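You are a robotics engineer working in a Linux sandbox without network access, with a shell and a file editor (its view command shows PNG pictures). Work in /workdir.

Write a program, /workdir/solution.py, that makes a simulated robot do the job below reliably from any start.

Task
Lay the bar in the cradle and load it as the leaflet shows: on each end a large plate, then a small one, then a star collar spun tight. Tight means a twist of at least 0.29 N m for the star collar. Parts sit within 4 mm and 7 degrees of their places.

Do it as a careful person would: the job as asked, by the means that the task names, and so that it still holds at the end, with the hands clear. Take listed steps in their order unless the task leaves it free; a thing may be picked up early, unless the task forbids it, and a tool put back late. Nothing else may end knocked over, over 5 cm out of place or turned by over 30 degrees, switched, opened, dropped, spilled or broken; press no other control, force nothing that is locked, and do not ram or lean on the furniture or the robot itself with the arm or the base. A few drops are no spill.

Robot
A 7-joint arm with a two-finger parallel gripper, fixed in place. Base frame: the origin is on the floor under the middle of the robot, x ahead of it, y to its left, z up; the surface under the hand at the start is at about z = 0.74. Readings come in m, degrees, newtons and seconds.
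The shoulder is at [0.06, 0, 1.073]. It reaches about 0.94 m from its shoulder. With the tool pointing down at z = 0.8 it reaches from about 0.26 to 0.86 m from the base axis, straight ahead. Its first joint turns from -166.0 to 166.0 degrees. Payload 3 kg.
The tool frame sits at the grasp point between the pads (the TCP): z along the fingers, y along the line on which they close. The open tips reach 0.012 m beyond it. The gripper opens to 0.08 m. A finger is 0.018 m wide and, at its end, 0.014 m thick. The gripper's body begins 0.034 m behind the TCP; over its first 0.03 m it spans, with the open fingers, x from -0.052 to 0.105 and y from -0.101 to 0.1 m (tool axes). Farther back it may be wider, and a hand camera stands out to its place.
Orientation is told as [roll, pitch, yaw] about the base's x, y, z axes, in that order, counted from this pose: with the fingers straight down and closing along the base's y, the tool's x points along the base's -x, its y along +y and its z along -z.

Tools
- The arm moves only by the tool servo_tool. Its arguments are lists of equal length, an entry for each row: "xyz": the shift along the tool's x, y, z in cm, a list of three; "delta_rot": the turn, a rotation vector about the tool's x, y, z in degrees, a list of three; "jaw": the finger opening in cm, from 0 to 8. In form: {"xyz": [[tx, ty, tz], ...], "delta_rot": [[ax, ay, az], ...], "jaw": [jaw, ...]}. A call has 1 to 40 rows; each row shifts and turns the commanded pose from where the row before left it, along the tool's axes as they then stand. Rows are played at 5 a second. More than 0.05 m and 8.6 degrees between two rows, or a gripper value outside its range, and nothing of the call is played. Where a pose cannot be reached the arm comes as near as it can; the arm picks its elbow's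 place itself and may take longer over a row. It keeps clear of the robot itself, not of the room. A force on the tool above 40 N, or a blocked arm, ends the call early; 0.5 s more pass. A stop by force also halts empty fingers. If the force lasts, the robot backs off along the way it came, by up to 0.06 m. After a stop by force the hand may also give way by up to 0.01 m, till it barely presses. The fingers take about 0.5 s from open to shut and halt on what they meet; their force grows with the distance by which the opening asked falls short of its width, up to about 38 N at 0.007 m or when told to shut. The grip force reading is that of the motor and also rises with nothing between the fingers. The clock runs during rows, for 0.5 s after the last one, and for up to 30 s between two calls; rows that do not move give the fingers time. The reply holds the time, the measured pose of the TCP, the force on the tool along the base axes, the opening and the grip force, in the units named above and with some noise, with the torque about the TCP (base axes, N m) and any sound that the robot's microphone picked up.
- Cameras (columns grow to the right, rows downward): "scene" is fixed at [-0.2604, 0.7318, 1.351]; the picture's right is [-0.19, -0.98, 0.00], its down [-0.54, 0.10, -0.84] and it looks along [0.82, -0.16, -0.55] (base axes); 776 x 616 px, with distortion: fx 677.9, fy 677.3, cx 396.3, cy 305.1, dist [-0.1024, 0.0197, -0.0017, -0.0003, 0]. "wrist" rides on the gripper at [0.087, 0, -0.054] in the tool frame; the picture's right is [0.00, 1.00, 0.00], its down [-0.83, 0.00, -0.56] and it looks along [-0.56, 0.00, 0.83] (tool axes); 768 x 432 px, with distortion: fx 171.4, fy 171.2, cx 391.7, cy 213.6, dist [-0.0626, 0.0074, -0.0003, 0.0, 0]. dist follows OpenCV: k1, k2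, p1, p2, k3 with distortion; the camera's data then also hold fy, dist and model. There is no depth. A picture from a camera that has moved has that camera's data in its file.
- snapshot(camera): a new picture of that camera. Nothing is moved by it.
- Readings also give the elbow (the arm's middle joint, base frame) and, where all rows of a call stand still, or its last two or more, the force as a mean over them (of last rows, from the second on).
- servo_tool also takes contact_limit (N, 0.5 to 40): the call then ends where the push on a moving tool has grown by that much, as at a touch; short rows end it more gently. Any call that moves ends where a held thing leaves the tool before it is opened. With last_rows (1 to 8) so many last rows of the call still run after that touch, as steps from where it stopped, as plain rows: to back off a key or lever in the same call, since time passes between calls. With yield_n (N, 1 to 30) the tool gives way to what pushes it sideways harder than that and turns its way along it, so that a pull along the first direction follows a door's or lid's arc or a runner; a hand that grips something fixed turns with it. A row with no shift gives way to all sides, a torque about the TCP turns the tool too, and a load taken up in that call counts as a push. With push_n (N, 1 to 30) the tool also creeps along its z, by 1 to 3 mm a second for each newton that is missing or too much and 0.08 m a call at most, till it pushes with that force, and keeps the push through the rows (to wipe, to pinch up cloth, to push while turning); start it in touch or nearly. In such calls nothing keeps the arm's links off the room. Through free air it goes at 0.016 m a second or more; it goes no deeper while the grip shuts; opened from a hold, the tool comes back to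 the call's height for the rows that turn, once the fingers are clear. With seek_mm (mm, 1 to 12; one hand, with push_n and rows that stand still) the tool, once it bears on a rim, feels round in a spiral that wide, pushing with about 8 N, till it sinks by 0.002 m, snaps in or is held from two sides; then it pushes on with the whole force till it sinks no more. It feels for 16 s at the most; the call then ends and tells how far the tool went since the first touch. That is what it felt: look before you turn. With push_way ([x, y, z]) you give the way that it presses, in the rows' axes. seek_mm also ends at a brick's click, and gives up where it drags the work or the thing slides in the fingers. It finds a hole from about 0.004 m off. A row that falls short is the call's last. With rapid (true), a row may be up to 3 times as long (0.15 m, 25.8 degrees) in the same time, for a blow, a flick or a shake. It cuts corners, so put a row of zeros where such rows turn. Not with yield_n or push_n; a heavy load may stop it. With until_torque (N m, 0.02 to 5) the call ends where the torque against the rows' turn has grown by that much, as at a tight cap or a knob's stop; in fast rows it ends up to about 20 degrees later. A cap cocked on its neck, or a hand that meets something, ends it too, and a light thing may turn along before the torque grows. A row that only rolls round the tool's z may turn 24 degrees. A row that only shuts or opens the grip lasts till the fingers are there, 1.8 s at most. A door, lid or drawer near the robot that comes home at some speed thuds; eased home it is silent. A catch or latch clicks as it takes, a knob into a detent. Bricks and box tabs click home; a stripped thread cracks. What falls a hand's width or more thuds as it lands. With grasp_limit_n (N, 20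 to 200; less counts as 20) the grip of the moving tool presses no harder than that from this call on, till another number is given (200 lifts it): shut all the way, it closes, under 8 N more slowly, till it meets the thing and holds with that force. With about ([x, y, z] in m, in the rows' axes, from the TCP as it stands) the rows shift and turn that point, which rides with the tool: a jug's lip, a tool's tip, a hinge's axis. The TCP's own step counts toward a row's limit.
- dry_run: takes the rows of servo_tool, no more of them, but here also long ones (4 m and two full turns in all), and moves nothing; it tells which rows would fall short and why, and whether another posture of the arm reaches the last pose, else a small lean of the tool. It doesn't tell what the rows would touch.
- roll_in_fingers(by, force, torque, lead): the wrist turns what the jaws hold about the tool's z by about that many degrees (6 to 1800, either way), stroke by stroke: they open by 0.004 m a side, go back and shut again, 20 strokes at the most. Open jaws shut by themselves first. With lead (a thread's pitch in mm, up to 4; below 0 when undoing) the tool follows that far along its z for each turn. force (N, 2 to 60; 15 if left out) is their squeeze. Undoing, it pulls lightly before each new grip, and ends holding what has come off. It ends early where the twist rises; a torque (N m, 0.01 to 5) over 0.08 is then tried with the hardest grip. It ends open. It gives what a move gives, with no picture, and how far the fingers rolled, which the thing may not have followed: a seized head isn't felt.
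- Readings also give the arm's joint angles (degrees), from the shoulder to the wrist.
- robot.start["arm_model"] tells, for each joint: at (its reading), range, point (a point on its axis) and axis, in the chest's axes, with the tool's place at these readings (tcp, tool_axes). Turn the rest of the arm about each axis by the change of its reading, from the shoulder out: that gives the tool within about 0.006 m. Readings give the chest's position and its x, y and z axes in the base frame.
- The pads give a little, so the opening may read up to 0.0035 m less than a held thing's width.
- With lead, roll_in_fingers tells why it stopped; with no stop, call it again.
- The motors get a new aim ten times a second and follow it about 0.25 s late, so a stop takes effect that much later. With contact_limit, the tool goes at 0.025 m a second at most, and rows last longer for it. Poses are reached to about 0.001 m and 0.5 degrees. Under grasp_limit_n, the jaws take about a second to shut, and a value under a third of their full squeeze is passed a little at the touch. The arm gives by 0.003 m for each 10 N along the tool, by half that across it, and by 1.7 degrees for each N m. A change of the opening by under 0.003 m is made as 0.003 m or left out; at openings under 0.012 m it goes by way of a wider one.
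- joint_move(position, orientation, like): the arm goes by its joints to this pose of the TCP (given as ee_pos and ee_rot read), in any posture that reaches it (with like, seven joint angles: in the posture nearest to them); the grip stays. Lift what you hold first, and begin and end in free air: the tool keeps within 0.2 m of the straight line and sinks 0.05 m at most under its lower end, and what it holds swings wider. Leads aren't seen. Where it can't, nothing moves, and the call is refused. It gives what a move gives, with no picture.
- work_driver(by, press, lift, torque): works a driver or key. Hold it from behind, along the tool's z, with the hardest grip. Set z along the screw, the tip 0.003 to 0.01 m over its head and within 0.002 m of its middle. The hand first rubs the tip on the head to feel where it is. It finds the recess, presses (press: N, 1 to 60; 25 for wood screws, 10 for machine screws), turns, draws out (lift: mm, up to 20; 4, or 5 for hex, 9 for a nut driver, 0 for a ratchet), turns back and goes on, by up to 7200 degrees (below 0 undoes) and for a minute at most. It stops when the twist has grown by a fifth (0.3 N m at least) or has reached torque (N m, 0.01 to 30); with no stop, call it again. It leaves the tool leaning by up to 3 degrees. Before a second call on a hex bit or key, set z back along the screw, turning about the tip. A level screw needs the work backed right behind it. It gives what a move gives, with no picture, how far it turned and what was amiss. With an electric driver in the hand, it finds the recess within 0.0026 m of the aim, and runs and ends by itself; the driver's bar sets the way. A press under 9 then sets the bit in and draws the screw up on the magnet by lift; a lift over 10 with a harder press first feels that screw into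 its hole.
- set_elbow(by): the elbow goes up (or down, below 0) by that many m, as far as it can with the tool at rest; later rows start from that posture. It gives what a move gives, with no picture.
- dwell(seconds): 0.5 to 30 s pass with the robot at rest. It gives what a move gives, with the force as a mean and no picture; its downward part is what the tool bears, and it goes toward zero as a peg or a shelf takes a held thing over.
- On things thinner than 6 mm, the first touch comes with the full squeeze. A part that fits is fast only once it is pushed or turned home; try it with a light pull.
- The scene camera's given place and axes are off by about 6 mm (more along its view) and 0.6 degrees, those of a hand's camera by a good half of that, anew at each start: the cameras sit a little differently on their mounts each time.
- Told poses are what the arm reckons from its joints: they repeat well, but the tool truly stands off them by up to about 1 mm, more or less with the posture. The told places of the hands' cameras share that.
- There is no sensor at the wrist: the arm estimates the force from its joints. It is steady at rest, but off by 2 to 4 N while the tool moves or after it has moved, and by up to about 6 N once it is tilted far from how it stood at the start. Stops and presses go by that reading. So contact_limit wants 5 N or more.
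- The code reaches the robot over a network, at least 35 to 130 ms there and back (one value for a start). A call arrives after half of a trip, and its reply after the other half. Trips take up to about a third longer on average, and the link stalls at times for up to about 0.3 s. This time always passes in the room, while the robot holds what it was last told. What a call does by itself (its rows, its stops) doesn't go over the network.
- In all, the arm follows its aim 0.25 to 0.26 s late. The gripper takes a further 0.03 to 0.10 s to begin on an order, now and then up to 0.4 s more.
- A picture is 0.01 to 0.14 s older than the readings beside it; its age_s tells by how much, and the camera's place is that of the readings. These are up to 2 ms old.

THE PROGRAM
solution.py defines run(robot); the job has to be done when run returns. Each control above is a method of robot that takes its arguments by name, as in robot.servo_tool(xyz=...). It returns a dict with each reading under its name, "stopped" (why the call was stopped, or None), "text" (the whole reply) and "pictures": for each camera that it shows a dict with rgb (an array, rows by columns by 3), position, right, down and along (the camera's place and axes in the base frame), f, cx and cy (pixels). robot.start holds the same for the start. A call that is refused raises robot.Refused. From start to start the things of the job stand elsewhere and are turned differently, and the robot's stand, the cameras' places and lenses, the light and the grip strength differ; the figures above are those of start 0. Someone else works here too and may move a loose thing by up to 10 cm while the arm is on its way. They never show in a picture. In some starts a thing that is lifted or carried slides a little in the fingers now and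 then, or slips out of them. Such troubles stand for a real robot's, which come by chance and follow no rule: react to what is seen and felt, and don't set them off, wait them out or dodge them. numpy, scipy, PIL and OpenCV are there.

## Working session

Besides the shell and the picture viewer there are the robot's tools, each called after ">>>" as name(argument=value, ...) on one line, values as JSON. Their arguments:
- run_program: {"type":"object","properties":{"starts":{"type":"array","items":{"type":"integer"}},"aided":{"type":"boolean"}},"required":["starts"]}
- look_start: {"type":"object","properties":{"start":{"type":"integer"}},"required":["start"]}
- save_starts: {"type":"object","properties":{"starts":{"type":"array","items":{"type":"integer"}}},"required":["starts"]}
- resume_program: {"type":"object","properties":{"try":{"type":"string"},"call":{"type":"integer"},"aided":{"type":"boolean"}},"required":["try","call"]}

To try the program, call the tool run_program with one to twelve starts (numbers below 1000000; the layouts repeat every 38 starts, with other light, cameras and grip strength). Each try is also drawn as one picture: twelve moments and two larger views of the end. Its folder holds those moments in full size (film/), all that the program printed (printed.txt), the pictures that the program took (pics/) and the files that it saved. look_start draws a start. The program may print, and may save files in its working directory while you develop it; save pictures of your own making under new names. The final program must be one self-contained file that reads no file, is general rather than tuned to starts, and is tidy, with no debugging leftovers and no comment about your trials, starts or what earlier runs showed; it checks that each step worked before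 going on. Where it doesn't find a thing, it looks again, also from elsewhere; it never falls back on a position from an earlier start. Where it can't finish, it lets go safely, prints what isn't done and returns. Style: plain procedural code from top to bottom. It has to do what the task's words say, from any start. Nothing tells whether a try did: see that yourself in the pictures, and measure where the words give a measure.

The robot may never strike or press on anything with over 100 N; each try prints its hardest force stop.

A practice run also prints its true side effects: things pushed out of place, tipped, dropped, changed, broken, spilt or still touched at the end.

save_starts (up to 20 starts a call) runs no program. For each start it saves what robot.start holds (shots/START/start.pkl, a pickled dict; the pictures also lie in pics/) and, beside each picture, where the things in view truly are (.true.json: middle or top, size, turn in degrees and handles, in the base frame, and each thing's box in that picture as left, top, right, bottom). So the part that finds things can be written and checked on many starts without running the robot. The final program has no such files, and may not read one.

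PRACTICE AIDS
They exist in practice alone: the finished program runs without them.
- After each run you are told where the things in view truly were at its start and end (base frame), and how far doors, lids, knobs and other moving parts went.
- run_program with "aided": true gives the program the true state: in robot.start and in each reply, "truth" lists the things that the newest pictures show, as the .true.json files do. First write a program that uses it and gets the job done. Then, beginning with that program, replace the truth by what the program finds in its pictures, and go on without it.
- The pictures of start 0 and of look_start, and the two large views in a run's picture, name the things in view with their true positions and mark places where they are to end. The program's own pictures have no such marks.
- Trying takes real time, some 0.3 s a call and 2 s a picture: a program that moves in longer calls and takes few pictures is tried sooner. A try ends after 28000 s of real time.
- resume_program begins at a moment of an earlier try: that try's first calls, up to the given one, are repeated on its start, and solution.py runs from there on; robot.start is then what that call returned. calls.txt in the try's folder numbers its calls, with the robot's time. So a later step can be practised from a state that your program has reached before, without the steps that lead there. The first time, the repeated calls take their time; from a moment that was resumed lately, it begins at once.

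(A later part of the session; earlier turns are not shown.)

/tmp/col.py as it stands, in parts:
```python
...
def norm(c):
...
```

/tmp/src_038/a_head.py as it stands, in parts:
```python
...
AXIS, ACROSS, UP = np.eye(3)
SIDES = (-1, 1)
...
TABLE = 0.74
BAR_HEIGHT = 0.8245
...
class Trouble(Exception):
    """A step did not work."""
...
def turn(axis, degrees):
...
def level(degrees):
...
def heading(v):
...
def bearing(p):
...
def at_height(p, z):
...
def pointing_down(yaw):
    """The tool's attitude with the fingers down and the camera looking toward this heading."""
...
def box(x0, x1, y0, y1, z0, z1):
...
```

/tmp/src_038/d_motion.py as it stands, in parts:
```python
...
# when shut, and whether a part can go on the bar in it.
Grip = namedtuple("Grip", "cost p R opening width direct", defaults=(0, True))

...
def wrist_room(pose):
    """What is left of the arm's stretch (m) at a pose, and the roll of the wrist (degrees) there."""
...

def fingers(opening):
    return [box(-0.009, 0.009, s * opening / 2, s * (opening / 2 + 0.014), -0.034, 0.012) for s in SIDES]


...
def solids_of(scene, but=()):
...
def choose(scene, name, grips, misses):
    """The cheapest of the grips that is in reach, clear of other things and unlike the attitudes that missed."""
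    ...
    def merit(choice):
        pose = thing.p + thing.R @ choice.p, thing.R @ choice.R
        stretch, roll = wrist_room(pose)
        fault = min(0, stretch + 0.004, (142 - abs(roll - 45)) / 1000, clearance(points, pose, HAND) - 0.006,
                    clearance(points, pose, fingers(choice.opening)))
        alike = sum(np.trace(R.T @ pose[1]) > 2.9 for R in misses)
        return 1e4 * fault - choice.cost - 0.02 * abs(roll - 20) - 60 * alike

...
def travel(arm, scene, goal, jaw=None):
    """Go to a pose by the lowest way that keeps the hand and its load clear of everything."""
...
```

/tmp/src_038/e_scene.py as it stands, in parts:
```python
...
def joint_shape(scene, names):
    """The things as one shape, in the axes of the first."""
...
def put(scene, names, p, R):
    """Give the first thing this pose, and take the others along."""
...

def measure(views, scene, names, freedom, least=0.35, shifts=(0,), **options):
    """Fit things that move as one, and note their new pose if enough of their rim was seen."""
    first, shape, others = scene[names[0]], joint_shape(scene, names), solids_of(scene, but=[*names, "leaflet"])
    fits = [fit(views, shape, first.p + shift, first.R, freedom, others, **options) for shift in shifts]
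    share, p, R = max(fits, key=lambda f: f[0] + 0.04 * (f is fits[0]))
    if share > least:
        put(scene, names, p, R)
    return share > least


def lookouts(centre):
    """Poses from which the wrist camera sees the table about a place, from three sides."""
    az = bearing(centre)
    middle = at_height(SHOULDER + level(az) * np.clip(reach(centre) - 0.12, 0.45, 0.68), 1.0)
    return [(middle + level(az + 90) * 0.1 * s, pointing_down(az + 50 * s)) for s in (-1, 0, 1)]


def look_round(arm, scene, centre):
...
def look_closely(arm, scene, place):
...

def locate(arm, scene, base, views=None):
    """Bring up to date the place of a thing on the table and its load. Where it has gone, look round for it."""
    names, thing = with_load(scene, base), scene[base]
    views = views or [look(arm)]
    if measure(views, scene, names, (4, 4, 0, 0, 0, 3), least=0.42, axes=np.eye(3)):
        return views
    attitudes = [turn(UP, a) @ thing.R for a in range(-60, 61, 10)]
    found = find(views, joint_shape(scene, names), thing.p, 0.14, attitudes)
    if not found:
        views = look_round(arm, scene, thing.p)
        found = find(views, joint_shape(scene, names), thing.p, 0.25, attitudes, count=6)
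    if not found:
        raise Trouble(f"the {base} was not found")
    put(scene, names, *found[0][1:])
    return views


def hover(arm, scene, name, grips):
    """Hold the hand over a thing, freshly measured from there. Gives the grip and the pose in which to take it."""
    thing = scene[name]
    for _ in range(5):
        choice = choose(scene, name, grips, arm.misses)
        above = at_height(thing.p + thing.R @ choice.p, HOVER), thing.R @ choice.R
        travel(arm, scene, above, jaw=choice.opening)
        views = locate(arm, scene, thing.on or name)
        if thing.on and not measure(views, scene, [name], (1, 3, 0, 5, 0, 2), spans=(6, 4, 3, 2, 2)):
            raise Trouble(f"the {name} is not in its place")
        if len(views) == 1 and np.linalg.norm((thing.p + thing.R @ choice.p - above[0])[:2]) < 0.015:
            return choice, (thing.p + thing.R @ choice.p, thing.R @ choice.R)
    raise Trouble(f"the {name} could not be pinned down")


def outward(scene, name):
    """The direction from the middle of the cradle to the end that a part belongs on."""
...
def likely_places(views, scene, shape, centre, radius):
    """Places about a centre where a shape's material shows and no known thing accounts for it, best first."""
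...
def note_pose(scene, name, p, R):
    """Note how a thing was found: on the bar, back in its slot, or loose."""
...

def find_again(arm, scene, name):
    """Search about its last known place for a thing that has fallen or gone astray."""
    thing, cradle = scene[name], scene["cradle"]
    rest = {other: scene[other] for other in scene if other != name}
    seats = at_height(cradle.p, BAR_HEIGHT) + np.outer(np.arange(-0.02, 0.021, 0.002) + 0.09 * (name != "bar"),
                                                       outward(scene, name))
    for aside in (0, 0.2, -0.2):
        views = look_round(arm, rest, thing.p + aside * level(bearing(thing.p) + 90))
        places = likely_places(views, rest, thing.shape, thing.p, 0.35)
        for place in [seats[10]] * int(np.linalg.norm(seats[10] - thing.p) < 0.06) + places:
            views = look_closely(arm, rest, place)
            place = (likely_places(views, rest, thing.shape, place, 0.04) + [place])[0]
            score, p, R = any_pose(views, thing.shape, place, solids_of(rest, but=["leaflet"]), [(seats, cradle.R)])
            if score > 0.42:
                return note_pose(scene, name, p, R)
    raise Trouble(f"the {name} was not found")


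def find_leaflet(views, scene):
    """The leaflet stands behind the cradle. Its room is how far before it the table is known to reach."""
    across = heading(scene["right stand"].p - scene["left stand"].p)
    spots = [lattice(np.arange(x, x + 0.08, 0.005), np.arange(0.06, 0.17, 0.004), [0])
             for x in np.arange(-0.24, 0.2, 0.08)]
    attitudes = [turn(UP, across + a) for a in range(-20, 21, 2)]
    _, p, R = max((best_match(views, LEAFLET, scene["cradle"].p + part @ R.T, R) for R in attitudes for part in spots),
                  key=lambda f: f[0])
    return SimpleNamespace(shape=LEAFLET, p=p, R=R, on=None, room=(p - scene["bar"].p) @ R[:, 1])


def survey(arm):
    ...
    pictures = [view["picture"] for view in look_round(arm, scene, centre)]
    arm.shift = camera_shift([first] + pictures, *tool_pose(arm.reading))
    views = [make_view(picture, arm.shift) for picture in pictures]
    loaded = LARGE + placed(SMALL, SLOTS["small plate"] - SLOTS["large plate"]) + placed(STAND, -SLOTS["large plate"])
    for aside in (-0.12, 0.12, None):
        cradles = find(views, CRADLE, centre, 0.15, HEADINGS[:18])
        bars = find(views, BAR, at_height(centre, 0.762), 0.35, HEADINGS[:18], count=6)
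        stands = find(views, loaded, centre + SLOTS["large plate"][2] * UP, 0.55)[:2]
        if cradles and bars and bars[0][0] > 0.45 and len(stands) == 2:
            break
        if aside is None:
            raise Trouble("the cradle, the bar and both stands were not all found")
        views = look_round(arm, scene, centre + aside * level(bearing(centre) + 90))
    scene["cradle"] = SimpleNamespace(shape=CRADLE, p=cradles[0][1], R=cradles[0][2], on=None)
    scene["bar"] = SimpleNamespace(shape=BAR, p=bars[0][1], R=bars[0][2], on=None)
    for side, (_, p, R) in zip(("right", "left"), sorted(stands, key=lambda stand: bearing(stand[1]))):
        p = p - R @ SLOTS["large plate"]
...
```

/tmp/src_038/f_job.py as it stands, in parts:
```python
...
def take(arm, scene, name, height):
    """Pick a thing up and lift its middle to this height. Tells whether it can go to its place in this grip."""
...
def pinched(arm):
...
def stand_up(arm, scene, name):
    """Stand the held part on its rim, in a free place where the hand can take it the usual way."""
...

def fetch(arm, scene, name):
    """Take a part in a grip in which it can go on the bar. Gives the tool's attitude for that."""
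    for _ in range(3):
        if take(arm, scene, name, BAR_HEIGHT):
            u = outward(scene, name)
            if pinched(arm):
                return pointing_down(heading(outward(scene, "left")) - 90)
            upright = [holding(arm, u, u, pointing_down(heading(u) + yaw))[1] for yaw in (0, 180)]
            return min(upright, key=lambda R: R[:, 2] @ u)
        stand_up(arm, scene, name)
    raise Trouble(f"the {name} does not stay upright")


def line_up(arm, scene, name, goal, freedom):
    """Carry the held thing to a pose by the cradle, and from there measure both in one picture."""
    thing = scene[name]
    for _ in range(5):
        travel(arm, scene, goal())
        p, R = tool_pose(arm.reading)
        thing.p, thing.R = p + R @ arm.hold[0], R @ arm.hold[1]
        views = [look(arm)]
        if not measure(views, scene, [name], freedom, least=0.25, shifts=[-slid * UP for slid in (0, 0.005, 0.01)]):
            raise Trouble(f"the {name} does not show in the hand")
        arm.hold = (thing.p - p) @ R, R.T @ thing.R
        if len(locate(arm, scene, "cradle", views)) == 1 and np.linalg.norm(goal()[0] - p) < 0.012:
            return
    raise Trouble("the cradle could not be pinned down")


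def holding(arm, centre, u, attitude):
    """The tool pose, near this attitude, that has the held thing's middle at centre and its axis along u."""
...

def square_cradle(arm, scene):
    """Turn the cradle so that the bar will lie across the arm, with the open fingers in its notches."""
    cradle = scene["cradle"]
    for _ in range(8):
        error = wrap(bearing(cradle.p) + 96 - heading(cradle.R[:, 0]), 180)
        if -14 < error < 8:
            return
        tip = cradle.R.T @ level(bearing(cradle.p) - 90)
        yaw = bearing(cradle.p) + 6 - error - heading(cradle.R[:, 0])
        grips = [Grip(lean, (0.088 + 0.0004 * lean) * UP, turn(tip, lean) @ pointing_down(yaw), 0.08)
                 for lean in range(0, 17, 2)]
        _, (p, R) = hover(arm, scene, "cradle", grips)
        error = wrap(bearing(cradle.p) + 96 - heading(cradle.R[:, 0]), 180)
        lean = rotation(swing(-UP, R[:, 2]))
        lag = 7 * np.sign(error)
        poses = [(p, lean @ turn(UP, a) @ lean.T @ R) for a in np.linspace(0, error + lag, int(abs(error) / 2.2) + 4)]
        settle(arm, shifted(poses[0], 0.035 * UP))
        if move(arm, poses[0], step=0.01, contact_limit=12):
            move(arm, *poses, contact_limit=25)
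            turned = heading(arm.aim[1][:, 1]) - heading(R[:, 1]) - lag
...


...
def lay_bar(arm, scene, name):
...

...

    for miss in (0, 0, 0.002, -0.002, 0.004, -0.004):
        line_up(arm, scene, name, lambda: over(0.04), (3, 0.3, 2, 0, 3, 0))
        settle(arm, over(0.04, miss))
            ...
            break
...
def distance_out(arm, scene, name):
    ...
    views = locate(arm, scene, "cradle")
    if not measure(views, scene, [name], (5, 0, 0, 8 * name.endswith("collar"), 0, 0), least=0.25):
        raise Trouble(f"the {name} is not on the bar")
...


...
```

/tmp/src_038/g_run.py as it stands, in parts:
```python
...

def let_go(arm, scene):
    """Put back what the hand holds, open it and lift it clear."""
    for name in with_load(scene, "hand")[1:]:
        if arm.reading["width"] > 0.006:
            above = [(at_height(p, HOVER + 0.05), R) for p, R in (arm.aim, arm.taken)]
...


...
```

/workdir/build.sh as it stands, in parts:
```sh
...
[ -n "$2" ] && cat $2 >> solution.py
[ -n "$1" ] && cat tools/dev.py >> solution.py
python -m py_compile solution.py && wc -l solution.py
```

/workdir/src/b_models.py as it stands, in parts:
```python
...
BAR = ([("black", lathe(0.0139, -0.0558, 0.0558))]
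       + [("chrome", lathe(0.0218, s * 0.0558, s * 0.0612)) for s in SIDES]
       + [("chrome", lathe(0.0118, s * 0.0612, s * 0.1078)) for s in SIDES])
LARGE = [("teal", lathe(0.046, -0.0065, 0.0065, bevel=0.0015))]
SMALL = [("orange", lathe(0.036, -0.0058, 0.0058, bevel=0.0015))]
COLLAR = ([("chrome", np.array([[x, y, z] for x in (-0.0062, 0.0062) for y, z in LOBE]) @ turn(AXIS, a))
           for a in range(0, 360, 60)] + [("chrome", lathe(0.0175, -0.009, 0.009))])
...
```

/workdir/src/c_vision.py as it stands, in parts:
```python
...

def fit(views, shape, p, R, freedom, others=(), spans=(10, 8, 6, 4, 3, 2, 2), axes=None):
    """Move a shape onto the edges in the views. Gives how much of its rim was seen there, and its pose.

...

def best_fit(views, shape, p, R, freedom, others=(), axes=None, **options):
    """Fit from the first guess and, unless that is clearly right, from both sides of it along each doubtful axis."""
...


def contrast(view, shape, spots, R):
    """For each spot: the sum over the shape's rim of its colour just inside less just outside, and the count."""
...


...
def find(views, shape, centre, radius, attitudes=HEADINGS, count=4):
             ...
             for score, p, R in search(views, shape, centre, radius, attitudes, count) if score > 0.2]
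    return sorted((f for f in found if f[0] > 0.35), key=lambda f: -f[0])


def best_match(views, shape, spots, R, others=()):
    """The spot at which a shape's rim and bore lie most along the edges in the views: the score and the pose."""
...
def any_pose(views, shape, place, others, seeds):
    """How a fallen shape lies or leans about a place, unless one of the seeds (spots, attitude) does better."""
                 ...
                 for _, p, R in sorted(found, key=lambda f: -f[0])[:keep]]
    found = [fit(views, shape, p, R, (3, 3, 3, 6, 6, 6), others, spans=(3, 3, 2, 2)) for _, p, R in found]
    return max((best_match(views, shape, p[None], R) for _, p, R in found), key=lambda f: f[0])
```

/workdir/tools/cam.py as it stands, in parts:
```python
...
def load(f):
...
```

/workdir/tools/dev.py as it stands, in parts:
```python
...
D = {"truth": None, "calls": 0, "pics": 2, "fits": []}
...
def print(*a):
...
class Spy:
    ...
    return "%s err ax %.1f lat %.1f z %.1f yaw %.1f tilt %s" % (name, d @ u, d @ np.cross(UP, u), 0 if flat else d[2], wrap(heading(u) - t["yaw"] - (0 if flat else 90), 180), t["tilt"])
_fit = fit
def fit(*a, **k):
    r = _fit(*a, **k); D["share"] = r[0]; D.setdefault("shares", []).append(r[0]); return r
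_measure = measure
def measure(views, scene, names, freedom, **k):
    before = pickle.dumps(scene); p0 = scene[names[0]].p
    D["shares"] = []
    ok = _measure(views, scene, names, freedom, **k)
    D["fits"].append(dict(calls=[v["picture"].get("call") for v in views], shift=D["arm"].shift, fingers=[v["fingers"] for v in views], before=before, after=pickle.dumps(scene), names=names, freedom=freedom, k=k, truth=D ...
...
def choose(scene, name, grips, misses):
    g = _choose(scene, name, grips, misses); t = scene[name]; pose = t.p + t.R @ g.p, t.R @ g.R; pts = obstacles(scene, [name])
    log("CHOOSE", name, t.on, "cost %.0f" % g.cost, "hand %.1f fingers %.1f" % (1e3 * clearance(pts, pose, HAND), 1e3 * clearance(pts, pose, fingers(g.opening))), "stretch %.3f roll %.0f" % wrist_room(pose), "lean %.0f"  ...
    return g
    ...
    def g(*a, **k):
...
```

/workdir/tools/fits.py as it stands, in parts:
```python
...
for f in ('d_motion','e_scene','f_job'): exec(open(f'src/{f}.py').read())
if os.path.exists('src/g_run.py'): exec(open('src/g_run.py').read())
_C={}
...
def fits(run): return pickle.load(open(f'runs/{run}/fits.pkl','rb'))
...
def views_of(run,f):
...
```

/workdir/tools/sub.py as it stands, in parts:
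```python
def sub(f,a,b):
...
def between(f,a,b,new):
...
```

View /tmp/a.png

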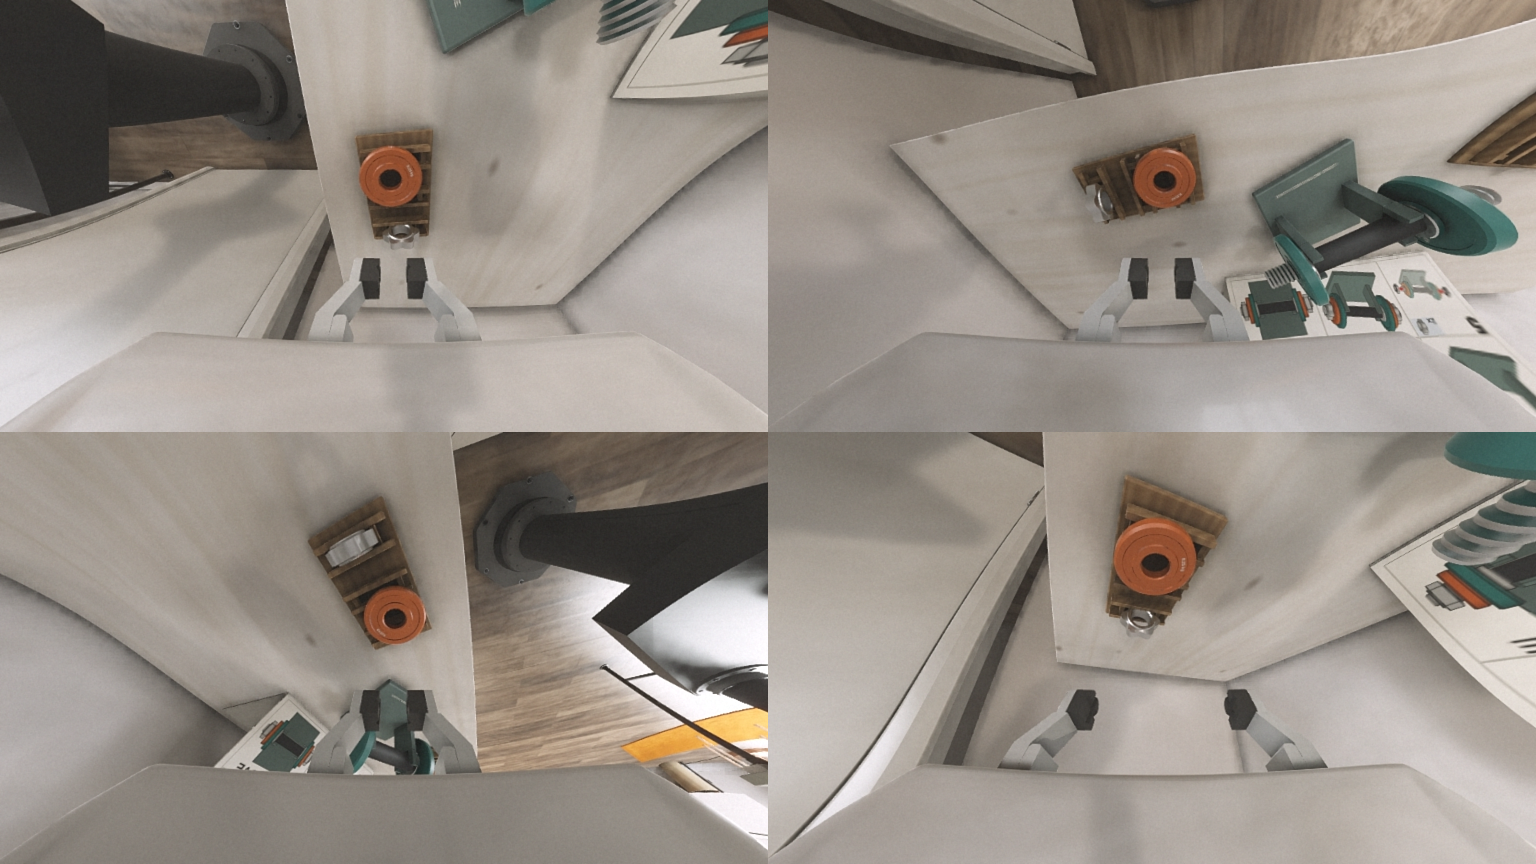

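```bash
cd /workdir && cat > /tmp/ed.py <<'EOF'
exec(open('tools/sub.py').read())
f='src/c_vision.py'
between(f,"def best_fit(","def contrast(",'''def best_fit(views, shape, p, R, freedom, others=(), spans=(10, 8, 6, 4, 3, 2, 2), axes=None, shifts=()):
    """Fit from the first guess and, unless that is clearly right, from the shifts and from all doubtful sides."""
    first = fit(views, shape, p, R, freedom, others, spans, axes)
    if first[0] > 0.66:
        return first
    sides = [s * 0.0015 * doubt * axis for doubt, axis in zip(freedom, (R if axes is None else axes).T)
             for s in SIDES if doubt >= 2]
    more = [fit(views, shape, p + shift, R, freedom, others, spans[-5:], axes) for shift in [*shifts, *sides]]
    return max([first] + more, key=lambda f: f[0] + 0.03 * (f is first))


''')
sub(f,"def fit(views, shape, p, R, freedom, others=(), spans=(10, 8, 6, 4, 3, 2, 2), axes=None):","def fit(views, shape, p, R, freedom, others, spans, axes=None):")
sub(f,"if f[0] > 0.35), key","if f[0] > 0.37), key")
sub(f,'''    found = [fit(views, shape, p, R, (3, 3, 3, 6, 6, 6), others, spans=(3, 3, 2, 2)) for _, p, R in found]
    return max((best_match(views, shape, p[None], R) for _, p, R in found), key=lambda f: f[0])
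''','''    return max((fit(views, shape, p, R, (3, 3, 3, 6, 6, 6), others, (3, 3, 2, 2)) for _, p, R in found),
               key=lambda f: f[0])
''')
f='src/e_scene.py'
between(f,"def measure(","def lookouts(",'''def measure(views, scene, names, freedom, least=0.33, **options):
    """Fit things that move as one, and note their new pose if enough of their rim was seen."""
    first, others = scene[names[0]], solids_of(scene, but=[*names, "leaflet"])
    seen, p, R = best_fit(views, joint_shape(scene, names), first.p, first.R, freedom, others, **options)
    if seen > least:
        put(scene, names, p, R)
    return seen > least


''')
sub(f,"def locate(arm, scene, base, views=None):","def locate(arm, scene, base, views=None, least=0.42):")
sub(f,"(4, 4, 0, 0, 0, 3), least=0.42, axes","(4, 4, 0, 0, 0, 3), least, axes")
sub(f,'''    for _ in range(5):
        choice = choose(''','''    for least in (0.42, 0.38, 0.34, 0.3, 0.26):
        choice = choose(''')
sub(f,"views = locate(arm, scene, thing.on or name)","views = locate(arm, scene, thing.on or name, least=least)")
sub(f,"if cradles and bars and bars[0][0] > 0.45 and len(stands) == 2:","if cradles and bars and len(stands) == 2:")
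f='src/f_job.py'
sub(f,'''    for _ in range(5):
        travel(arm, scene, goal())''','''    for least in (0.42, 0.38, 0.34, 0.3, 0.26):
        travel(arm, scene, goal())''')
sub(f,"least=0.25, shifts=[-slid * UP for slid in (0, 0.005, 0.01)]","least=0.25, shifts=[-0.006 * UP, -0.01 * UP]")
sub(f,'locate(arm, scene, "cradle", views))','locate(arm, scene, "cradle", views, least))')
sub(f,'(5, 0, 0, 8 * name.endswith("collar"), 0, 0), least=0.25)','(4, 0, 0, 8 * name.endswith("collar"), 0, 0), least=0.18)')
sub(f,"(3, 0.3, 2, 0, 3, 0)","(3, 1, 2, 0, 3, 1)")
between(f,"def fetch(","def line_up(",'''def fetch(arm, scene, name):
    """Take a part in a grip in which it can go on the bar. Gives the tool's attitude for that."""
    for _ in range(3):
        direct, u = take(arm, scene, name, BAR_HEIGHT), outward(scene, name)
        if direct and pinched(arm):
            return pointing_down(heading(outward(scene, "left")) - 90)
        pose = min((holding(arm, scene["bar"].p + 0.128 * u, u, pointing_down(heading(u) + yaw)) for yaw in (0, 180)),
                   key=lambda pose: pose[1][:, 2] @ u)
        if direct and (pose[1][2, 2] < -0.85 or wrist_room(pose)[0] > 0):
            return pose[1]
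        stand_up(arm, scene, name)
    raise Trouble(f"the {name} does not stay upright")


''')
f='src/d_motion.py'
sub(f,'''def fingers(opening):
    return [box(-0.009, 0.009, s * opening / 2, s * (opening / 2 + 0.014), -0.034, 0.012) for s in SIDES]''','''def fingers(opening, width):
    """The room that the fingers take as they close from the opening to the width."""
    return [box(-0.009, 0.009, s * width / 2, s * (opening / 2 + 0.014), -0.034, 0.012) for s in SIDES]''')
sub(f,"fingers(choice.opening)","fingers(choice.opening, choice.width)")
sub(f,'"cost p R opening width direct", defaults=(0, True))','"cost p R opening width direct", defaults=(True,))')
sub('src/f_job.py',"turn(tip, lean) @ pointing_down(yaw), 0.08)","turn(tip, lean) @ pointing_down(yaw), 0.08, 0.08)")
f='tools/dev.py'
sub(f,"fingers(g.opening)","fingers(g.opening, g.width)")
sub(f,'''_fit = fit
def fit(*a, **k):
    r = _fit(*a, **k); D["share"] = r[0]; D.setdefault("shares", []).append(r[0]); return r''','''_fit = best_fit
def best_fit(*a, **k):
    r = _fit(*a, **k); D["share"] = r[0]; D.setdefault("shares", []).append(r[0]); return r''')
sub(f,"def measure(views, scene, names, freedom, **k):","def measure(views, scene, names, freedom, *a, **k):")
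sub(f,"ok = _measure(views, scene, names, freedom, **k)","ok = _measure(views, scene, names, freedom, *a, **k)")
EOF
python /tmp/ed.py && ./build.sh dev && cat > tools/bench_pose.py <<'EOF'
import sys,os
os.environ['OMP_NUM_THREADS']=os.environ['OPENBLAS_NUM_THREADS']='1'
exec(open('tools/fits.py').read()); cv2.setNumThreads(1)
from multiprocessing import Pool
def one(a):
    run,k=a; f=pickle.load(open(f'runs/{run}/poses.pkl','rb'))[k]
    shape=[s for s in (BAR,LARGE,SMALL,COLLAR) if len(s)==len(f['shape']) and np.allclose(s[0][1].max(),f['shape'][0][1].max())][0]
    s,p,R=any_pose(views_of(run,f),shape,f['place'],f['others'],f['seeds'])
    t=f['true']; e=lambda p:1e3*np.linalg.norm(p-t['centre']) if t else -1
    return '%s %2d %-6s old %.2f e%3.0f | new %.2f e%3.0f z%3.0f'%(run,k,shape[0][0],f['found'][0],e(f['found'][1]),s,e(p),1e3*(p[2]-TABLE))
if __name__=='__main__':
    J=[]
    for r in sorted(sum((glob.glob(f'runs/{g}*/poses.pkl') for g in sys.argv[1:]),[])):
        P=pickle.load(open(r,'rb')); last=None
        for k,f in enumerate(P):
            if last is None or np.linalg.norm(f['found'][1]-last)>0.008: J.append((r.split('/')[1],k))
            last=f['found'][1]
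    for o in Pool(2).imap(one,J): print(o)
EOF
time python tools/bench_pose.py 037 038 > /tmp/bp.txt; awk '{ if ($8+0<0.6 || $0 ~ /e *[0-9][0-9]+ z/ || $0 ~ /new 0\.[0-5]/) print }' /tmp/bp.txt | grep -v "new 0\.[6-9][0-9] e  [0-4]"; wc -l /tmp/bp.txt
```

```text
1286 solution.py
037_start15  0 black  old 0.23 e 29 | new 0.28 e 51 z 19
037_start21  0 teal   old 0.26 e 32 | new 0.20 e 32 z 63
037_start22  7 teal   old 0.25 e143 | new 0.12 e143 z 91
037_start24  0 black  old 0.51 e  3 | new 0.56 e  3 z 27
037_start28  1 teal   old 0.26 e107 | new 0.15 e107 z 48
037_start28  3 teal   old 0.26 e 29 | new 0.22 e 29 z 53
037_start28  5 orange old 0.31 e 75 | new 0.16 e 75 z 80
037_start28 11 chrome old 0.33 e257 | new 0.32 e257 z 30
037_start28 12 chrome old 0.32 e 75 | new 0.34 e 75 z 85
037_start28 14 chrome old 0.40 e 73 | new 0.62 e 74 z 82
037_start28 15 chrome old 0.28 e126 | new 0.33 e124 z 39
037_start28 18 chrome old 0.35 e256 | new 0.33 e256 z 32
037_start28 19 chrome old 0.36 e 81 | new 0.40 e 78 z 89
037_start28 22 chrome old 0.36 e258 | new 0.35 e258 z 31
037_start28 23 chrome old 0.31 e 79 | new 0.40 e 78 z 89
037_start28 25 chrome old 0.52 e 78 | new 0.44 e 79 z 88
037_start28 26 chrome old 0.34 e  7 | new 0.49 e  6 z 19
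037_start28 28 chrome old 0.30 e 68 | new 0.41 e 68 z 79
037_start28 29 chrome old 0.40 e258 | new 0.37 e257 z 29
037_start28 30 chrome old 0.32 e  2 | new 0.57 e  1 z 15
037_start28 32 chrome old 0.61 e 77 | new 0.57 e 77 z 85
59 /tmp/bp.txt
real	3m33.038s
user	6m50.332s
sys	0m0.843s
```

```bash
cd /workdir && cat > /tmp/ed.py <<'EOF'
exec(open('tools/sub.py').read())
f='src/e_scene.py'
between(f,"def find_again(","def find_leaflet(",'''def find_again(arm, scene, name):
    """Search about its last known place for a thing that has fallen or gone astray, last of all on the bar."""
    thing, cradle = scene[name], scene["cradle"]
    rest = {other: scene[other] for other in scene if other != name}
    seats = at_height(cradle.p, BAR_HEIGHT) + np.outer(np.arange(-0.02, 0.021, 0.002) + 0.09 * (name != "bar"),
                                                       outward(scene, name))
    on_bar = [(seats[10], [(seats, cradle.R)])] * int(np.linalg.norm(seats[10] - thing.p) < 0.06)
    for aside in (0, 0.2, -0.2):
        views = look_round(arm, rest, thing.p + aside * level(bearing(thing.p) + 90))
        for place, seeds in [(place, []) for place in likely_places(views, rest, thing.shape, thing.p, 0.35)] + on_bar:
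            views = look_closely(arm, rest, place)
            place = (likely_places(views, rest, thing.shape, place, 0.04) + [place])[0]
            seen, p, R = any_pose(views, thing.shape, place, solids_of(rest, but=["leaflet"]), seeds)
            if seen > 0.43:
                return note_pose(scene, name, p, R)
    raise Trouble(f"the {name} was not found")


''')
sub('src/g_run.py','''                let_go(arm, scene)
                find_again(arm, scene, name)
''','''                let_go(arm, scene)
                if scene[name].on != "cradle" or tries % 2 == 0:
                    find_again(arm, scene, name)
''')
sub('src/f_job.py','''    square_cradle(arm, scene)
    take(arm, scene, name, 0.865)
''','''    if bar.on != "cradle":
        square_cradle(arm, scene)
    take(arm, scene, name, 0.865)
''')
EOF
python /tmp/ed.py && ./build.sh dev
```

```text
1288 solution.py
```

>>> run_program(starts=[30,13,47,60,62,65,66,67,70,71,72,74], aided=true)

```text
start 30: the program ran to its end; ended at 1397 s after 777 calls; force stops 0; side effects: none; picture: runs/039_start30/film.png
truly, at the start (base frame, m): dumbbell cradle middle [0.468, 0.645, 0.788], turned 55.0 degrees; dumbbell bar middle [0.384, 0.523, 0.762], turned -143.0 degrees; large weight plate middle [0.26, 0.688, 0.794], turned 44.0 degrees; small weight plate middle [0.226, 0.727, 0.784], turned -137.0 degrees; large weight plate middle [0.739, 0.392, 0.794], turned -118.0 degrees; small weight plate middle [0.784, 0.365, 0.784], turned 61.0 degrees; star collar middle [0.19, 0.764, 0.772], turned 127.0 degrees; star collar middle [0.83, 0.341, 0.772], turned -35.0 degrees
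truly, at the end (base frame, m): dumbbell cradle middle [0.481, 0.544, 0.788], turned -28.0 degrees; dumbbell bar middle [0.482, 0.543, 0.825], turned -118.0 degrees; large weight plate middle [0.422, 0.575, 0.824], turned 62.0 degrees; small weight plate middle [0.411, 0.58, 0.824], turned 62.0 degrees; large weight plate middle [0.542, 0.512, 0.824], turned 62.0 degrees; star collar middle [0.399, 0.588, 0.825], turned -118.0 degrees; leaflet middle [0.637, 0.794, 0.873], turned -47.0 degrees; plate stand middle [0.225, 0.727, 0.751], turned -47.0 degrees; plate stand middle [0.769, 0.374, 0.751], turned -28.0 degrees
solution.py:1263: RuntimeWarning: invalid value encountered in arccos
  log("CHOOSE", name, t.on, "cost %.0f" % g.cost, "hand %.1f fingers %.1f" % (1e3 * clearance(pts, pose, HAND), 1e3 * clearance(pts, pose, fingers(g.opening, g.width))), "stretch %.3f roll %.0f" % wrist_room(pose), "lean %.0f" % np.degrees(np.arccos(-pose[1][2, 2])))
The dumbbell is loaded and both collars are tight.
calls 777 real 2717 r0.47 r0.47 r0.51 l0.51 l0.48 l0.46

start 13: the program ran to its end; ended at 1371 s after 794 calls; force stops 0; side effects: none; picture: runs/039_start13/film.png
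truly, at the start (base frame, m): dumbbell cradle middle [0.441, 0.583, 0.788], turned 36.0 degrees; dumbbell bar middle [0.324, 0.526, 0.762], turned -133.0 degrees; large weight plate middle [0.208, 0.658, 0.794], turned 32.0 degrees; small weight plate middle [0.182, 0.704, 0.784], turned -148.0 degrees; large weight plate middle [0.511, 0.372, 0.794], turned -128.0 degrees; small weight plate middle [0.55, 0.337, 0.784], turned 51.0 degrees; star collar middle [0.154, 0.748, 0.772], turned 115.0 degrees; star collar middle [0.591, 0.305, 0.772], turned -45.0 degrees; plate stand middle [0.181, 0.704, 0.751], turned -58.0 degrees
truly, at the end (base frame, m): dumbbell cradle middle [0.429, 0.564, 0.788], turned -14.0 degrees; dumbbell bar middle [0.43, 0.563, 0.825], turned 76.0 degrees; large weight plate middle [0.365, 0.581, 0.825], turned 76.0 degrees; small weight plate middle [0.353, 0.584, 0.825], turned 76.0 degrees; large weight plate middle [0.496, 0.548, 0.824], turned 76.0 degrees; small weight plate middle [0.508, 0.545, 0.824], turned 76.0 degrees; star collar middle [0.339, 0.587, 0.825], turned 76.0 degrees; star collar middle [0.522, 0.54, 0.825], turned 76.0 degrees; leaflet middle [0.538, 0.808, 0.873], turned -44.0 degrees; plate stand middle [0.182, 0.703, 0.751], turned -58.0 degrees; plate stand middle [0.551, 0.338, 0.751], turned -38.0 degrees
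The dumbbell is loaded and both collars are tight.
calls 794 real 2693 r0.47 r0.47 r0.37 r0.54 l0.39 l0.53 l0.30 l0.51

start 47: the program ran to its end; ended at 1302 s after 751 calls; force stops 0; side effects: none; picture: runs/039_start47/film.png
truly, at the start (base frame, m): dumbbell cradle middle [0.332, 0.671, 0.788], turned 86.0 degrees; dumbbell bar middle [0.213, 0.564, 0.762], turned -139.0 degrees; large weight plate middle [0.13, 0.752, 0.794], turned 81.0 degrees; small weight plate middle [0.079, 0.763, 0.784], turned -99.0 degrees; large weight plate middle [0.442, 0.375, 0.794], turned -146.0 degrees; small weight plate middle [0.469, 0.331, 0.784], turned 34.0 degrees; star collar middle [0.028, 0.769, 0.772], turned 165.0 degrees; star collar middle [0.499, 0.288, 0.772], turned -63.0 degrees; plate stand middle [0.079, 0.762, 0.751], turned -9.0 degrees
truly, at the end (base frame, m): dumbbell cradle middle [0.32, 0.631, 0.788], turned 154.0 degrees; dumbbell bar middle [0.319, 0.631, 0.825], turned -116.0 degrees; large weight plate middle [0.259, 0.662, 0.825], turned -116.0 degrees; small weight plate middle [0.248, 0.667, 0.825], turned -116.0 degrees; large weight plate middle [0.379, 0.602, 0.825], turned -116.0 degrees; star collar middle [0.234, 0.673, 0.825], turned -116.0 degrees; leaflet middle [0.544, 0.756, 0.873], turned -45.0 degrees; plate stand middle [0.078, 0.762, 0.751], turned -9.0 degrees; plate stand middle [0.468, 0.333, 0.751], turned -57.0 degrees
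solution.py:1263: RuntimeWarning: invalid value encountered in arccos
  log("CHOOSE", name, t.on, "cost %.0f" % g.cost, "hand %.1f fingers %.1f" % (1e3 * clearance(pts, pose, HAND), 1e3 * clearance(pts, pose, fingers(g.opening, g.width))), "stretch %.3f roll %.0f" % wrist_room(pose), "lean %.0f" % np.degrees(np.arccos(-pose[1][2, 2])))
The dumbbell is loaded and both collars are tight.
calls 751 real 2573 r0.54 r0.48 r0.46 l0.47 l0.56 l0.41

start 60: the program ran to its end; ended at 1380 s after 813 calls; force stops 2, the hardest at 40 N; side effects: none; picture: runs/039_start60/film.png
truly, at the start (base frame, m): dumbbell cradle middle [0.511, 0.399, 0.788], turned -155.0 degrees; dumbbell bar middle [0.412, 0.298, 0.762], turned -130.0 degrees; large weight plate middle [0.286, 0.614, 0.794], turned 41.0 degrees; small weight plate middle [0.255, 0.656, 0.784], turned -140.0 degrees; large weight plate middle [0.612, 0.261, 0.794], turned -102.0 degrees; small weight plate middle [0.662, 0.247, 0.784], turned 78.0 degrees; star collar middle [0.22, 0.695, 0.772], turned 124.0 degrees; star collar middle [0.713, 0.238, 0.772], turned -18.0 degrees; plate stand middle [0.254, 0.655, 0.751], turned -50.0 degrees
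truly, at the end (base frame, m): dumbbell cradle middle [0.477, 0.397, 0.788], turned 150.0 degrees; dumbbell bar middle [0.478, 0.396, 0.825], turned -121.0 degrees; large weight plate middle [0.42, 0.43, 0.824], turned -121.0 degrees; small weight plate middle [0.409, 0.436, 0.824], turned -121.0 degrees; large weight plate middle [0.536, 0.361, 0.825], turned -121.0 degrees; small weight plate middle [0.546, 0.354, 0.825], turned -121.0 degrees; star collar middle [0.397, 0.444, 0.825], turned -121.0 degrees; star collar middle [0.559, 0.348, 0.825], turned -121.0 degrees; leaflet middle [0.619, 0.578, 0.873], turned -45.0 degrees; plate stand middle [0.662, 0.248, 0.751], turned -12.0 degrees; plate stand middle [0.254, 0.655, 0.751], turned -50.0 degrees
solution.py:1263: RuntimeWarning: invalid value encountered in arccos
  log("CHOOSE", name, t.on, "cost %.0f" % g.cost, "hand %.1f fingers %.1f" % (1e3 * clearance(pts, pose, HAND), 1e3 * clearance(pts, pose, fingers(g.opening, g.width))), "stretch %.3f roll %.0f" % wrist_room(pose), "lean %.0f" % np.degrees(np.arccos(-pose[1][2, 2])))
Trouble with the left small plate: the left small plate slipped out of the fingers.
The dumbbell is loaded and both collars are tight.
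calls 813 real 2753 r0.37 r0.49 r0.41 r0.47 l0.53 l0.44 l0.45

start 62: the program ran to its end; ended at 1287 s after 735 calls; force stops 0; side effects: none; picture: runs/039_start62/film.png
truly, at the start (base frame, m): dumbbell cradle middle [0.489, 0.593, 0.788], turned 33.0 degrees; dumbbell bar middle [0.294, 0.54, 0.762], turned -123.0 degrees; large weight plate middle [0.167, 0.712, 0.794], turned 50.0 degrees; small weight plate middle [0.129, 0.748, 0.784], turned -130.0 degrees; large weight plate middle [0.518, 0.378, 0.794], turned -150.0 degrees; small weight plate middle [0.541, 0.332, 0.784], turned 29.0 degrees; star collar middle [0.088, 0.781, 0.772], turned 133.0 degrees; star collar middle [0.568, 0.287, 0.772], turned -67.0 degrees; plate stand middle [0.128, 0.747, 0.751], turned -40.0 degrees
truly, at the end (base frame, m): dumbbell cradle middle [0.449, 0.558, 0.788], turned -25.0 degrees; dumbbell bar middle [0.45, 0.557, 0.825], turned 65.0 degrees; large weight plate middle [0.389, 0.585, 0.824], turned 65.0 degrees; small weight plate middle [0.377, 0.591, 0.824], turned 65.0 degrees; large weight plate middle [0.511, 0.528, 0.825], turned 65.0 degrees; star collar middle [0.364, 0.597, 0.825], turned -115.0 degrees; leaflet middle [0.579, 0.791, 0.873], turned -45.0 degrees; plate stand middle [0.542, 0.332, 0.751], turned -60.0 degrees; plate stand middle [0.128, 0.747, 0.751], turned -40.0 degrees
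solution.py:1263: RuntimeWarning: invalid value encountered in arccos
  log("CHOOSE", name, t.on, "cost %.0f" % g.cost, "hand %.1f fingers %.1f" % (1e3 * clearance(pts, pose, HAND), 1e3 * clearance(pts, pose, fingers(g.opening, g.width))), "stretch %.3f roll %.0f" % wrist_room(pose), "lean %.0f" % np.degrees(np.arccos(-pose[1][2, 2])))
The dumbbell is loaded and both collars are tight.
calls 735 real 2468 r0.49 r0.51 r0.47 l0.55 l0.49 l0.47

start 65: the program ran to its end; ended at 1433 s after 792 calls; force stops 0; side effects: none; picture: runs/039_start65/film.png
truly, at the start (base frame, m): dumbbell cradle middle [0.453, 0.523, 0.788], turned -45.0 degrees; dumbbell bar middle [0.326, 0.447, 0.762], turned -139.0 degrees; large weight plate middle [0.224, 0.72, 0.794], turned 78.0 degrees; small weight plate middle [0.174, 0.734, 0.784], turned -102.0 degrees; large weight plate middle [0.609, 0.35, 0.794], turned -132.0 degrees; small weight plate middle [0.646, 0.313, 0.784], turned 48.0 degrees; star collar middle [0.123, 0.744, 0.772], turned 161.0 degrees; star collar middle [0.685, 0.279, 0.772], turned -49.0 degrees
truly, at the end (base frame, m): dumbbell cradle middle [0.441, 0.505, 0.788], turned -33.0 degrees; dumbbell bar middle [0.442, 0.504, 0.825], turned -124.0 degrees; large weight plate middle [0.386, 0.541, 0.824], turned 56.0 degrees; small weight plate middle [0.375, 0.548, 0.824], turned 56.0 degrees; large weight plate middle [0.497, 0.466, 0.824], turned -124.0 degrees; small weight plate middle [0.508, 0.459, 0.824], turned -124.0 degrees; star collar middle [0.363, 0.557, 0.825], turned -124.0 degrees; star collar middle [0.52, 0.451, 0.825], turned -124.0 degrees; leaflet middle [0.666, 0.611, 0.873], turned -44.0 degrees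; plate stand middle [0.646, 0.314, 0.751], turned -42.0 degrees; plate stand middle [0.173, 0.733, 0.751], turned -12.0 degrees
Trouble with the left large plate: the left large plate slipped out of the fingers.
solution.py:1263: RuntimeWarning: invalid value encountered in arccos
  log("CHOOSE", name, t.on, "cost %.0f" % g.cost, "hand %.1f fingers %.1f" % (1e3 * clearance(pts, pose, HAND), 1e3 * clearance(pts, pose, fingers(g.opening, g.width))), "stretch %.3f roll %.0f" % wrist_room(pose), "lean %.0f" % np.degrees(np.arccos(-pose[1][2, 2])))
Trouble with the right small plate: stopped in row 9: the held thing left the tool; the commanded pose is now the measured one.
Trouble with the right collar: the right collar slipped out of the fingers.
Trouble with the left collar: the left collar slipped out of the fingers.
The dumbbell is loaded and both collars are tight.
calls 792 real 2690 r0.48 r0.51 r0.51 l0.46 l0.53 l0.46

start 66: the program ran to its end; ended at 1650 s after 924 calls; force stops 0; side effects: none; picture: runs/039_start66/film.png
truly, at the start (base frame, m): dumbbell cradle middle [0.39, 0.665, 0.788], turned -155.0 degrees; dumbbell bar middle [0.284, 0.543, 0.762], turned -131.0 degrees; large weight plate middle [0.142, 0.729, 0.794], turned 25.0 degrees; small weight plate middle [0.123, 0.778, 0.784], turned -155.0 degrees; large weight plate middle [0.514, 0.478, 0.794], turned -116.0 degrees; small weight plate middle [0.559, 0.452, 0.784], turned 63.0 degrees; star collar middle [0.101, 0.825, 0.772], turned 108.0 degrees; star collar middle [0.606, 0.43, 0.772], turned -33.0 degrees
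truly, at the end (base frame, m): dumbbell cradle middle [0.371, 0.619, 0.788], turned 177.0 degrees; dumbbell bar middle [0.371, 0.619, 0.825], turned 87.0 degrees; large weight plate middle [0.303, 0.624, 0.825], turned 87.0 degrees; small weight plate middle [0.291, 0.625, 0.825], turned 87.0 degrees; large weight plate middle [0.438, 0.616, 0.826], turned 87.0 degrees; star collar middle [0.276, 0.625, 0.825], turned 87.0 degrees; leaflet middle [0.58, 0.773, 0.873], turned -47.0 degrees; plate stand middle [0.122, 0.777, 0.751], turned -65.0 degrees; plate stand middle [0.559, 0.453, 0.751], turned -27.0 degrees
solution.py:1263: RuntimeWarning: invalid value encountered in arccos
  log("CHOOSE", name, t.on, "cost %.0f" % g.cost, "hand %.1f fingers %.1f" % (1e3 * clearance(pts, pose, HAND), 1e3 * clearance(pts, pose, fingers(g.opening, g.width))), "stretch %.3f roll %.0f" % wrist_room(pose), "lean %.0f" % np.degrees(np.arccos(-pose[1][2, 2])))
The dumbbell is loaded and both collars are tight.
calls 924 real 3091 r0.49 r0.35 r0.47 r0.53 l0.45 l0.26 l0.50 l0.46

start 67: the program ran to its end; ended at 1296 s after 759 calls; force stops 0; side effects: none; picture: runs/039_start67/film.png
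truly, at the start (base frame, m): dumbbell cradle middle [0.373, 0.542, 0.788], turned -165.0 degrees; dumbbell bar middle [0.209, 0.502, 0.762], turned -134.0 degrees; large weight plate middle [0.143, 0.725, 0.794], turned 38.0 degrees; small weight plate middle [0.114, 0.768, 0.784], turned -143.0 degrees; large weight plate middle [0.469, 0.368, 0.794], turned -139.0 degrees; small weight plate middle [0.501, 0.327, 0.784], turned 41.0 degrees; star collar middle [0.082, 0.808, 0.772], turned 121.0 degrees; star collar middle [0.536, 0.288, 0.772], turned -56.0 degrees
truly, at the end (base frame, m): dumbbell cradle middle [0.353, 0.525, 0.788], turned 166.0 degrees; dumbbell bar middle [0.354, 0.525, 0.825], turned 76.0 degrees; large weight plate middle [0.288, 0.541, 0.824], turned -104.0 degrees; small weight plate middle [0.276, 0.544, 0.824], turned -104.0 degrees; large weight plate middle [0.42, 0.509, 0.826], turned 76.0 degrees; star collar middle [0.262, 0.548, 0.825], turned -104.0 degrees; leaflet middle [0.473, 0.756, 0.873], turned -45.0 degrees; plate stand middle [0.502, 0.327, 0.751], turned -49.0 degrees; plate stand middle [0.113, 0.767, 0.751], turned -52.0 degrees
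The dumbbell is loaded and both collars are tight.
calls 759 real 2503 r0.38 r0.46 r0.52 r0.48 l0.40 l0.40 l0.56

start 70: the program ran to its end; ended at 1324 s after 744 calls; force stops 0; side effects: none; picture: runs/039_start70/film.png
truly, at the start (base frame, m): dumbbell cradle middle [0.457, 0.529, 0.788], turned -18.0 degrees; dumbbell bar middle [0.336, 0.425, 0.762], turned -134.0 degrees; large weight plate middle [0.197, 0.709, 0.794], turned 43.0 degrees; small weight plate middle [0.164, 0.75, 0.784], turned -138.0 degrees; large weight plate middle [0.495, 0.278, 0.794], turned -134.0 degrees; small weight plate middle [0.53, 0.24, 0.784], turned 46.0 degrees; star collar middle [0.128, 0.787, 0.772], turned 126.0 degrees; star collar middle [0.568, 0.205, 0.772], turned -50.0 degrees; plate stand middle [0.531, 0.241, 0.751], turned -44.0 degrees; leaflet middle [0.579, 0.72, 0.873], turned -45.0 degrees
truly, at the end (base frame, m): dumbbell cradle middle [0.442, 0.509, 0.788], turned -19.0 degrees; dumbbell bar middle [0.443, 0.509, 0.825], turned -109.0 degrees; large weight plate middle [0.379, 0.53, 0.824], turned 71.0 degrees; small weight plate middle [0.368, 0.534, 0.825], turned 71.0 degrees; large weight plate middle [0.507, 0.487, 0.824], turned -109.0 degrees; star collar middle [0.354, 0.54, 0.825], turned 71.0 degrees; star collar middle [0.532, 0.478, 0.825], turned 71.0 degrees; leaflet middle [0.579, 0.72, 0.873], turned -45.0 degrees; plate stand middle [0.531, 0.241, 0.751], turned -44.0 degrees; plate stand middle [0.163, 0.749, 0.751], turned -48.0 degrees
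solution.py:1263: RuntimeWarning: invalid value encountered in arccos
  log("CHOOSE", name, t.on, "cost %.0f" % g.cost, "hand %.1f fingers %.1f" % (1e3 * clearance(pts, pose, HAND), 1e3 * clearance(pts, pose, fingers(g.opening, g.width))), "stretch %.3f roll %.0f" % wrist_room(pose), "lean %.0f" % np.degrees(np.arccos(-pose[1][2, 2])))
Trouble with the left large plate: the left large plate slipped out of the fingers.
Trouble with the left small plate: stopped in row 11: the held thing left the tool; the commanded pose is now the measured one.
The dumbbell is loaded and both collars are tight.
calls 744 real 2490 r0.55 r0.49 r0.48 l0.41 l0.53 l0.50

start 71: the program ran to its end; ended at 1325 s after 778 calls; force stops 1, the hardest at 40 N; side effects: none; picture: runs/039_start71/film.png
truly, at the start (base frame, m): dumbbell cradle middle [0.351, 0.66, 0.788], turned 121.0 degrees; dumbbell bar middle [0.334, 0.42, 0.762], turned -140.0 degrees; large weight plate middle [0.102, 0.663, 0.794], turned 31.0 degrees; small weight plate middle [0.078, 0.709, 0.784], turned -149.0 degrees; large weight plate middle [0.549, 0.4, 0.794], turned -123.0 degrees; small weight plate middle [0.591, 0.369, 0.784], turned 57.0 degrees; star collar middle [0.05, 0.753, 0.772], turned 115.0 degrees; star collar middle [0.635, 0.342, 0.772], turned -39.0 degrees; plate stand middle [0.591, 0.37, 0.751], turned -33.0 degrees
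truly, at the end (base frame, m): dumbbell cradle middle [0.342, 0.628, 0.788], turned 157.0 degrees; dumbbell bar middle [0.341, 0.629, 0.825], turned 67.0 degrees; large weight plate middle [0.279, 0.655, 0.824], turned 67.0 degrees; small weight plate middle [0.268, 0.66, 0.824], turned 67.0 degrees; large weight plate middle [0.404, 0.602, 0.824], turned 67.0 degrees; small weight plate middle [0.415, 0.598, 0.825], turned 67.0 degrees; star collar middle [0.255, 0.666, 0.825], turned -113.0 degrees; star collar middle [0.428, 0.591, 0.825], turned 67.0 degrees; leaflet middle [0.544, 0.756, 0.873], turned -45.0 degrees; plate stand middle [0.077, 0.708, 0.751], turned -59.0 degrees
solution.py:1263: RuntimeWarning: invalid value encountered in arccos
  log("CHOOSE", name, t.on, "cost %.0f" % g.cost, "hand %.1f fingers %.1f" % (1e3 * clearance(pts, pose, HAND), 1e3 * clearance(pts, pose, fingers(g.opening, g.width))), "stretch %.3f roll %.0f" % wrist_room(pose), "lean %.0f" % np.degrees(np.arccos(-pose[1][2, 2])))
Trouble with the left small plate: the left small plate slipped out of the fingers.
The dumbbell is loaded and both collars are tight.
calls 778 real 2542 r0.47 r0.46 r0.45 l0.46 l0.51 l0.49

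start 72: the program ran to its end; ended at 1282 s after 736 calls; force stops 0; side effects: none; picture: runs/039_start72/film.png
truly, at the start (base frame, m): dumbbell cradle middle [0.484, 0.61, 0.788], turned 44.0 degrees; dumbbell bar middle [0.4, 0.507, 0.762], turned -129.0 degrees; large weight plate middle [0.275, 0.673, 0.794], turned 51.0 degrees; small weight plate middle [0.236, 0.708, 0.784], turned -129.0 degrees; large weight plate middle [0.67, 0.469, 0.794], turned -150.0 degrees; small weight plate middle [0.693, 0.422, 0.784], turned 30.0 degrees; star collar middle [0.195, 0.74, 0.772], turned 134.0 degrees; star collar middle [0.72, 0.377, 0.772], turned -67.0 degrees
truly, at the end (base frame, m): dumbbell cradle middle [0.457, 0.555, 0.788], turned -26.0 degrees; dumbbell bar middle [0.458, 0.554, 0.825], turned 64.0 degrees; large weight plate middle [0.398, 0.584, 0.825], turned 64.0 degrees; small weight plate middle [0.387, 0.589, 0.826], turned 64.0 degrees; large weight plate middle [0.519, 0.525, 0.824], turned 64.0 degrees; small weight plate middle [0.53, 0.519, 0.824], turned 64.0 degrees; star collar middle [0.374, 0.596, 0.825], turned -116.0 degrees; star collar middle [0.543, 0.512, 0.825], turned 64.0 degrees; leaflet middle [0.653, 0.729, 0.873], turned -43.0 degrees; plate stand middle [0.235, 0.708, 0.751], turned -39.0 degrees; plate stand middle [0.694, 0.423, 0.751], turned -60.0 degrees
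The dumbbell is loaded and both collars are tight.
calls 736 real 2569 r0.45 r0.50 r0.49 l0.51 l0.47 l0.52

start 74: the program ran to its end; ended at 1352 s after 746 calls; force stops 1, the hardest at 40 N; side effects: none; picture: runs/039_start74/film.png
truly, at the start (base frame, m): dumbbell cradle middle [0.362, 0.622, 0.788], turned -158.0 degrees; dumbbell bar middle [0.326, 0.435, 0.762], turned -132.0 degrees; large weight plate middle [0.197, 0.711, 0.794], turned 38.0 degrees; small weight plate middle [0.167, 0.754, 0.784], turned -142.0 degrees; large weight plate middle [0.539, 0.313, 0.794], turned -108.0 degrees; small weight plate middle [0.587, 0.294, 0.784], turned 72.0 degrees; star collar middle [0.134, 0.794, 0.772], turned 121.0 degrees; star collar middle [0.637, 0.279, 0.772], turned -24.0 degrees
truly, at the end (base frame, m): dumbbell cradle middle [0.355, 0.603, 0.788], turned 163.0 degrees; dumbbell bar middle [0.356, 0.602, 0.825], turned -108.0 degrees; large weight plate middle [0.292, 0.622, 0.825], turned -108.0 degrees; small weight plate middle [0.281, 0.627, 0.825], turned -108.0 degrees; large weight plate middle [0.42, 0.581, 0.825], turned -108.0 degrees; star collar middle [0.266, 0.631, 0.825], turned -108.0 degrees; leaflet middle [0.573, 0.71, 0.873], turned -44.0 degrees; plate stand middle [0.166, 0.753, 0.751], turned -52.0 degrees
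solution.py:1263: RuntimeWarning: invalid value encountered in arccos
  log("CHOOSE", name, t.on, "cost %.0f" % g.cost, "hand %.1f fingers %.1f" % (1e3 * clearance(pts, pose, HAND), 1e3 * clearance(pts, pose, fingers(g.opening, g.width))), "stretch %.3f roll %.0f" % wrist_room(pose), "lean %.0f" % np.degrees(np.arccos(-pose[1][2, 2])))
The dumbbell is loaded and both collars are tight.
calls 746 real 2721 r0.40 r0.49 r0.48 l0.58 l0.46 l0.49
```

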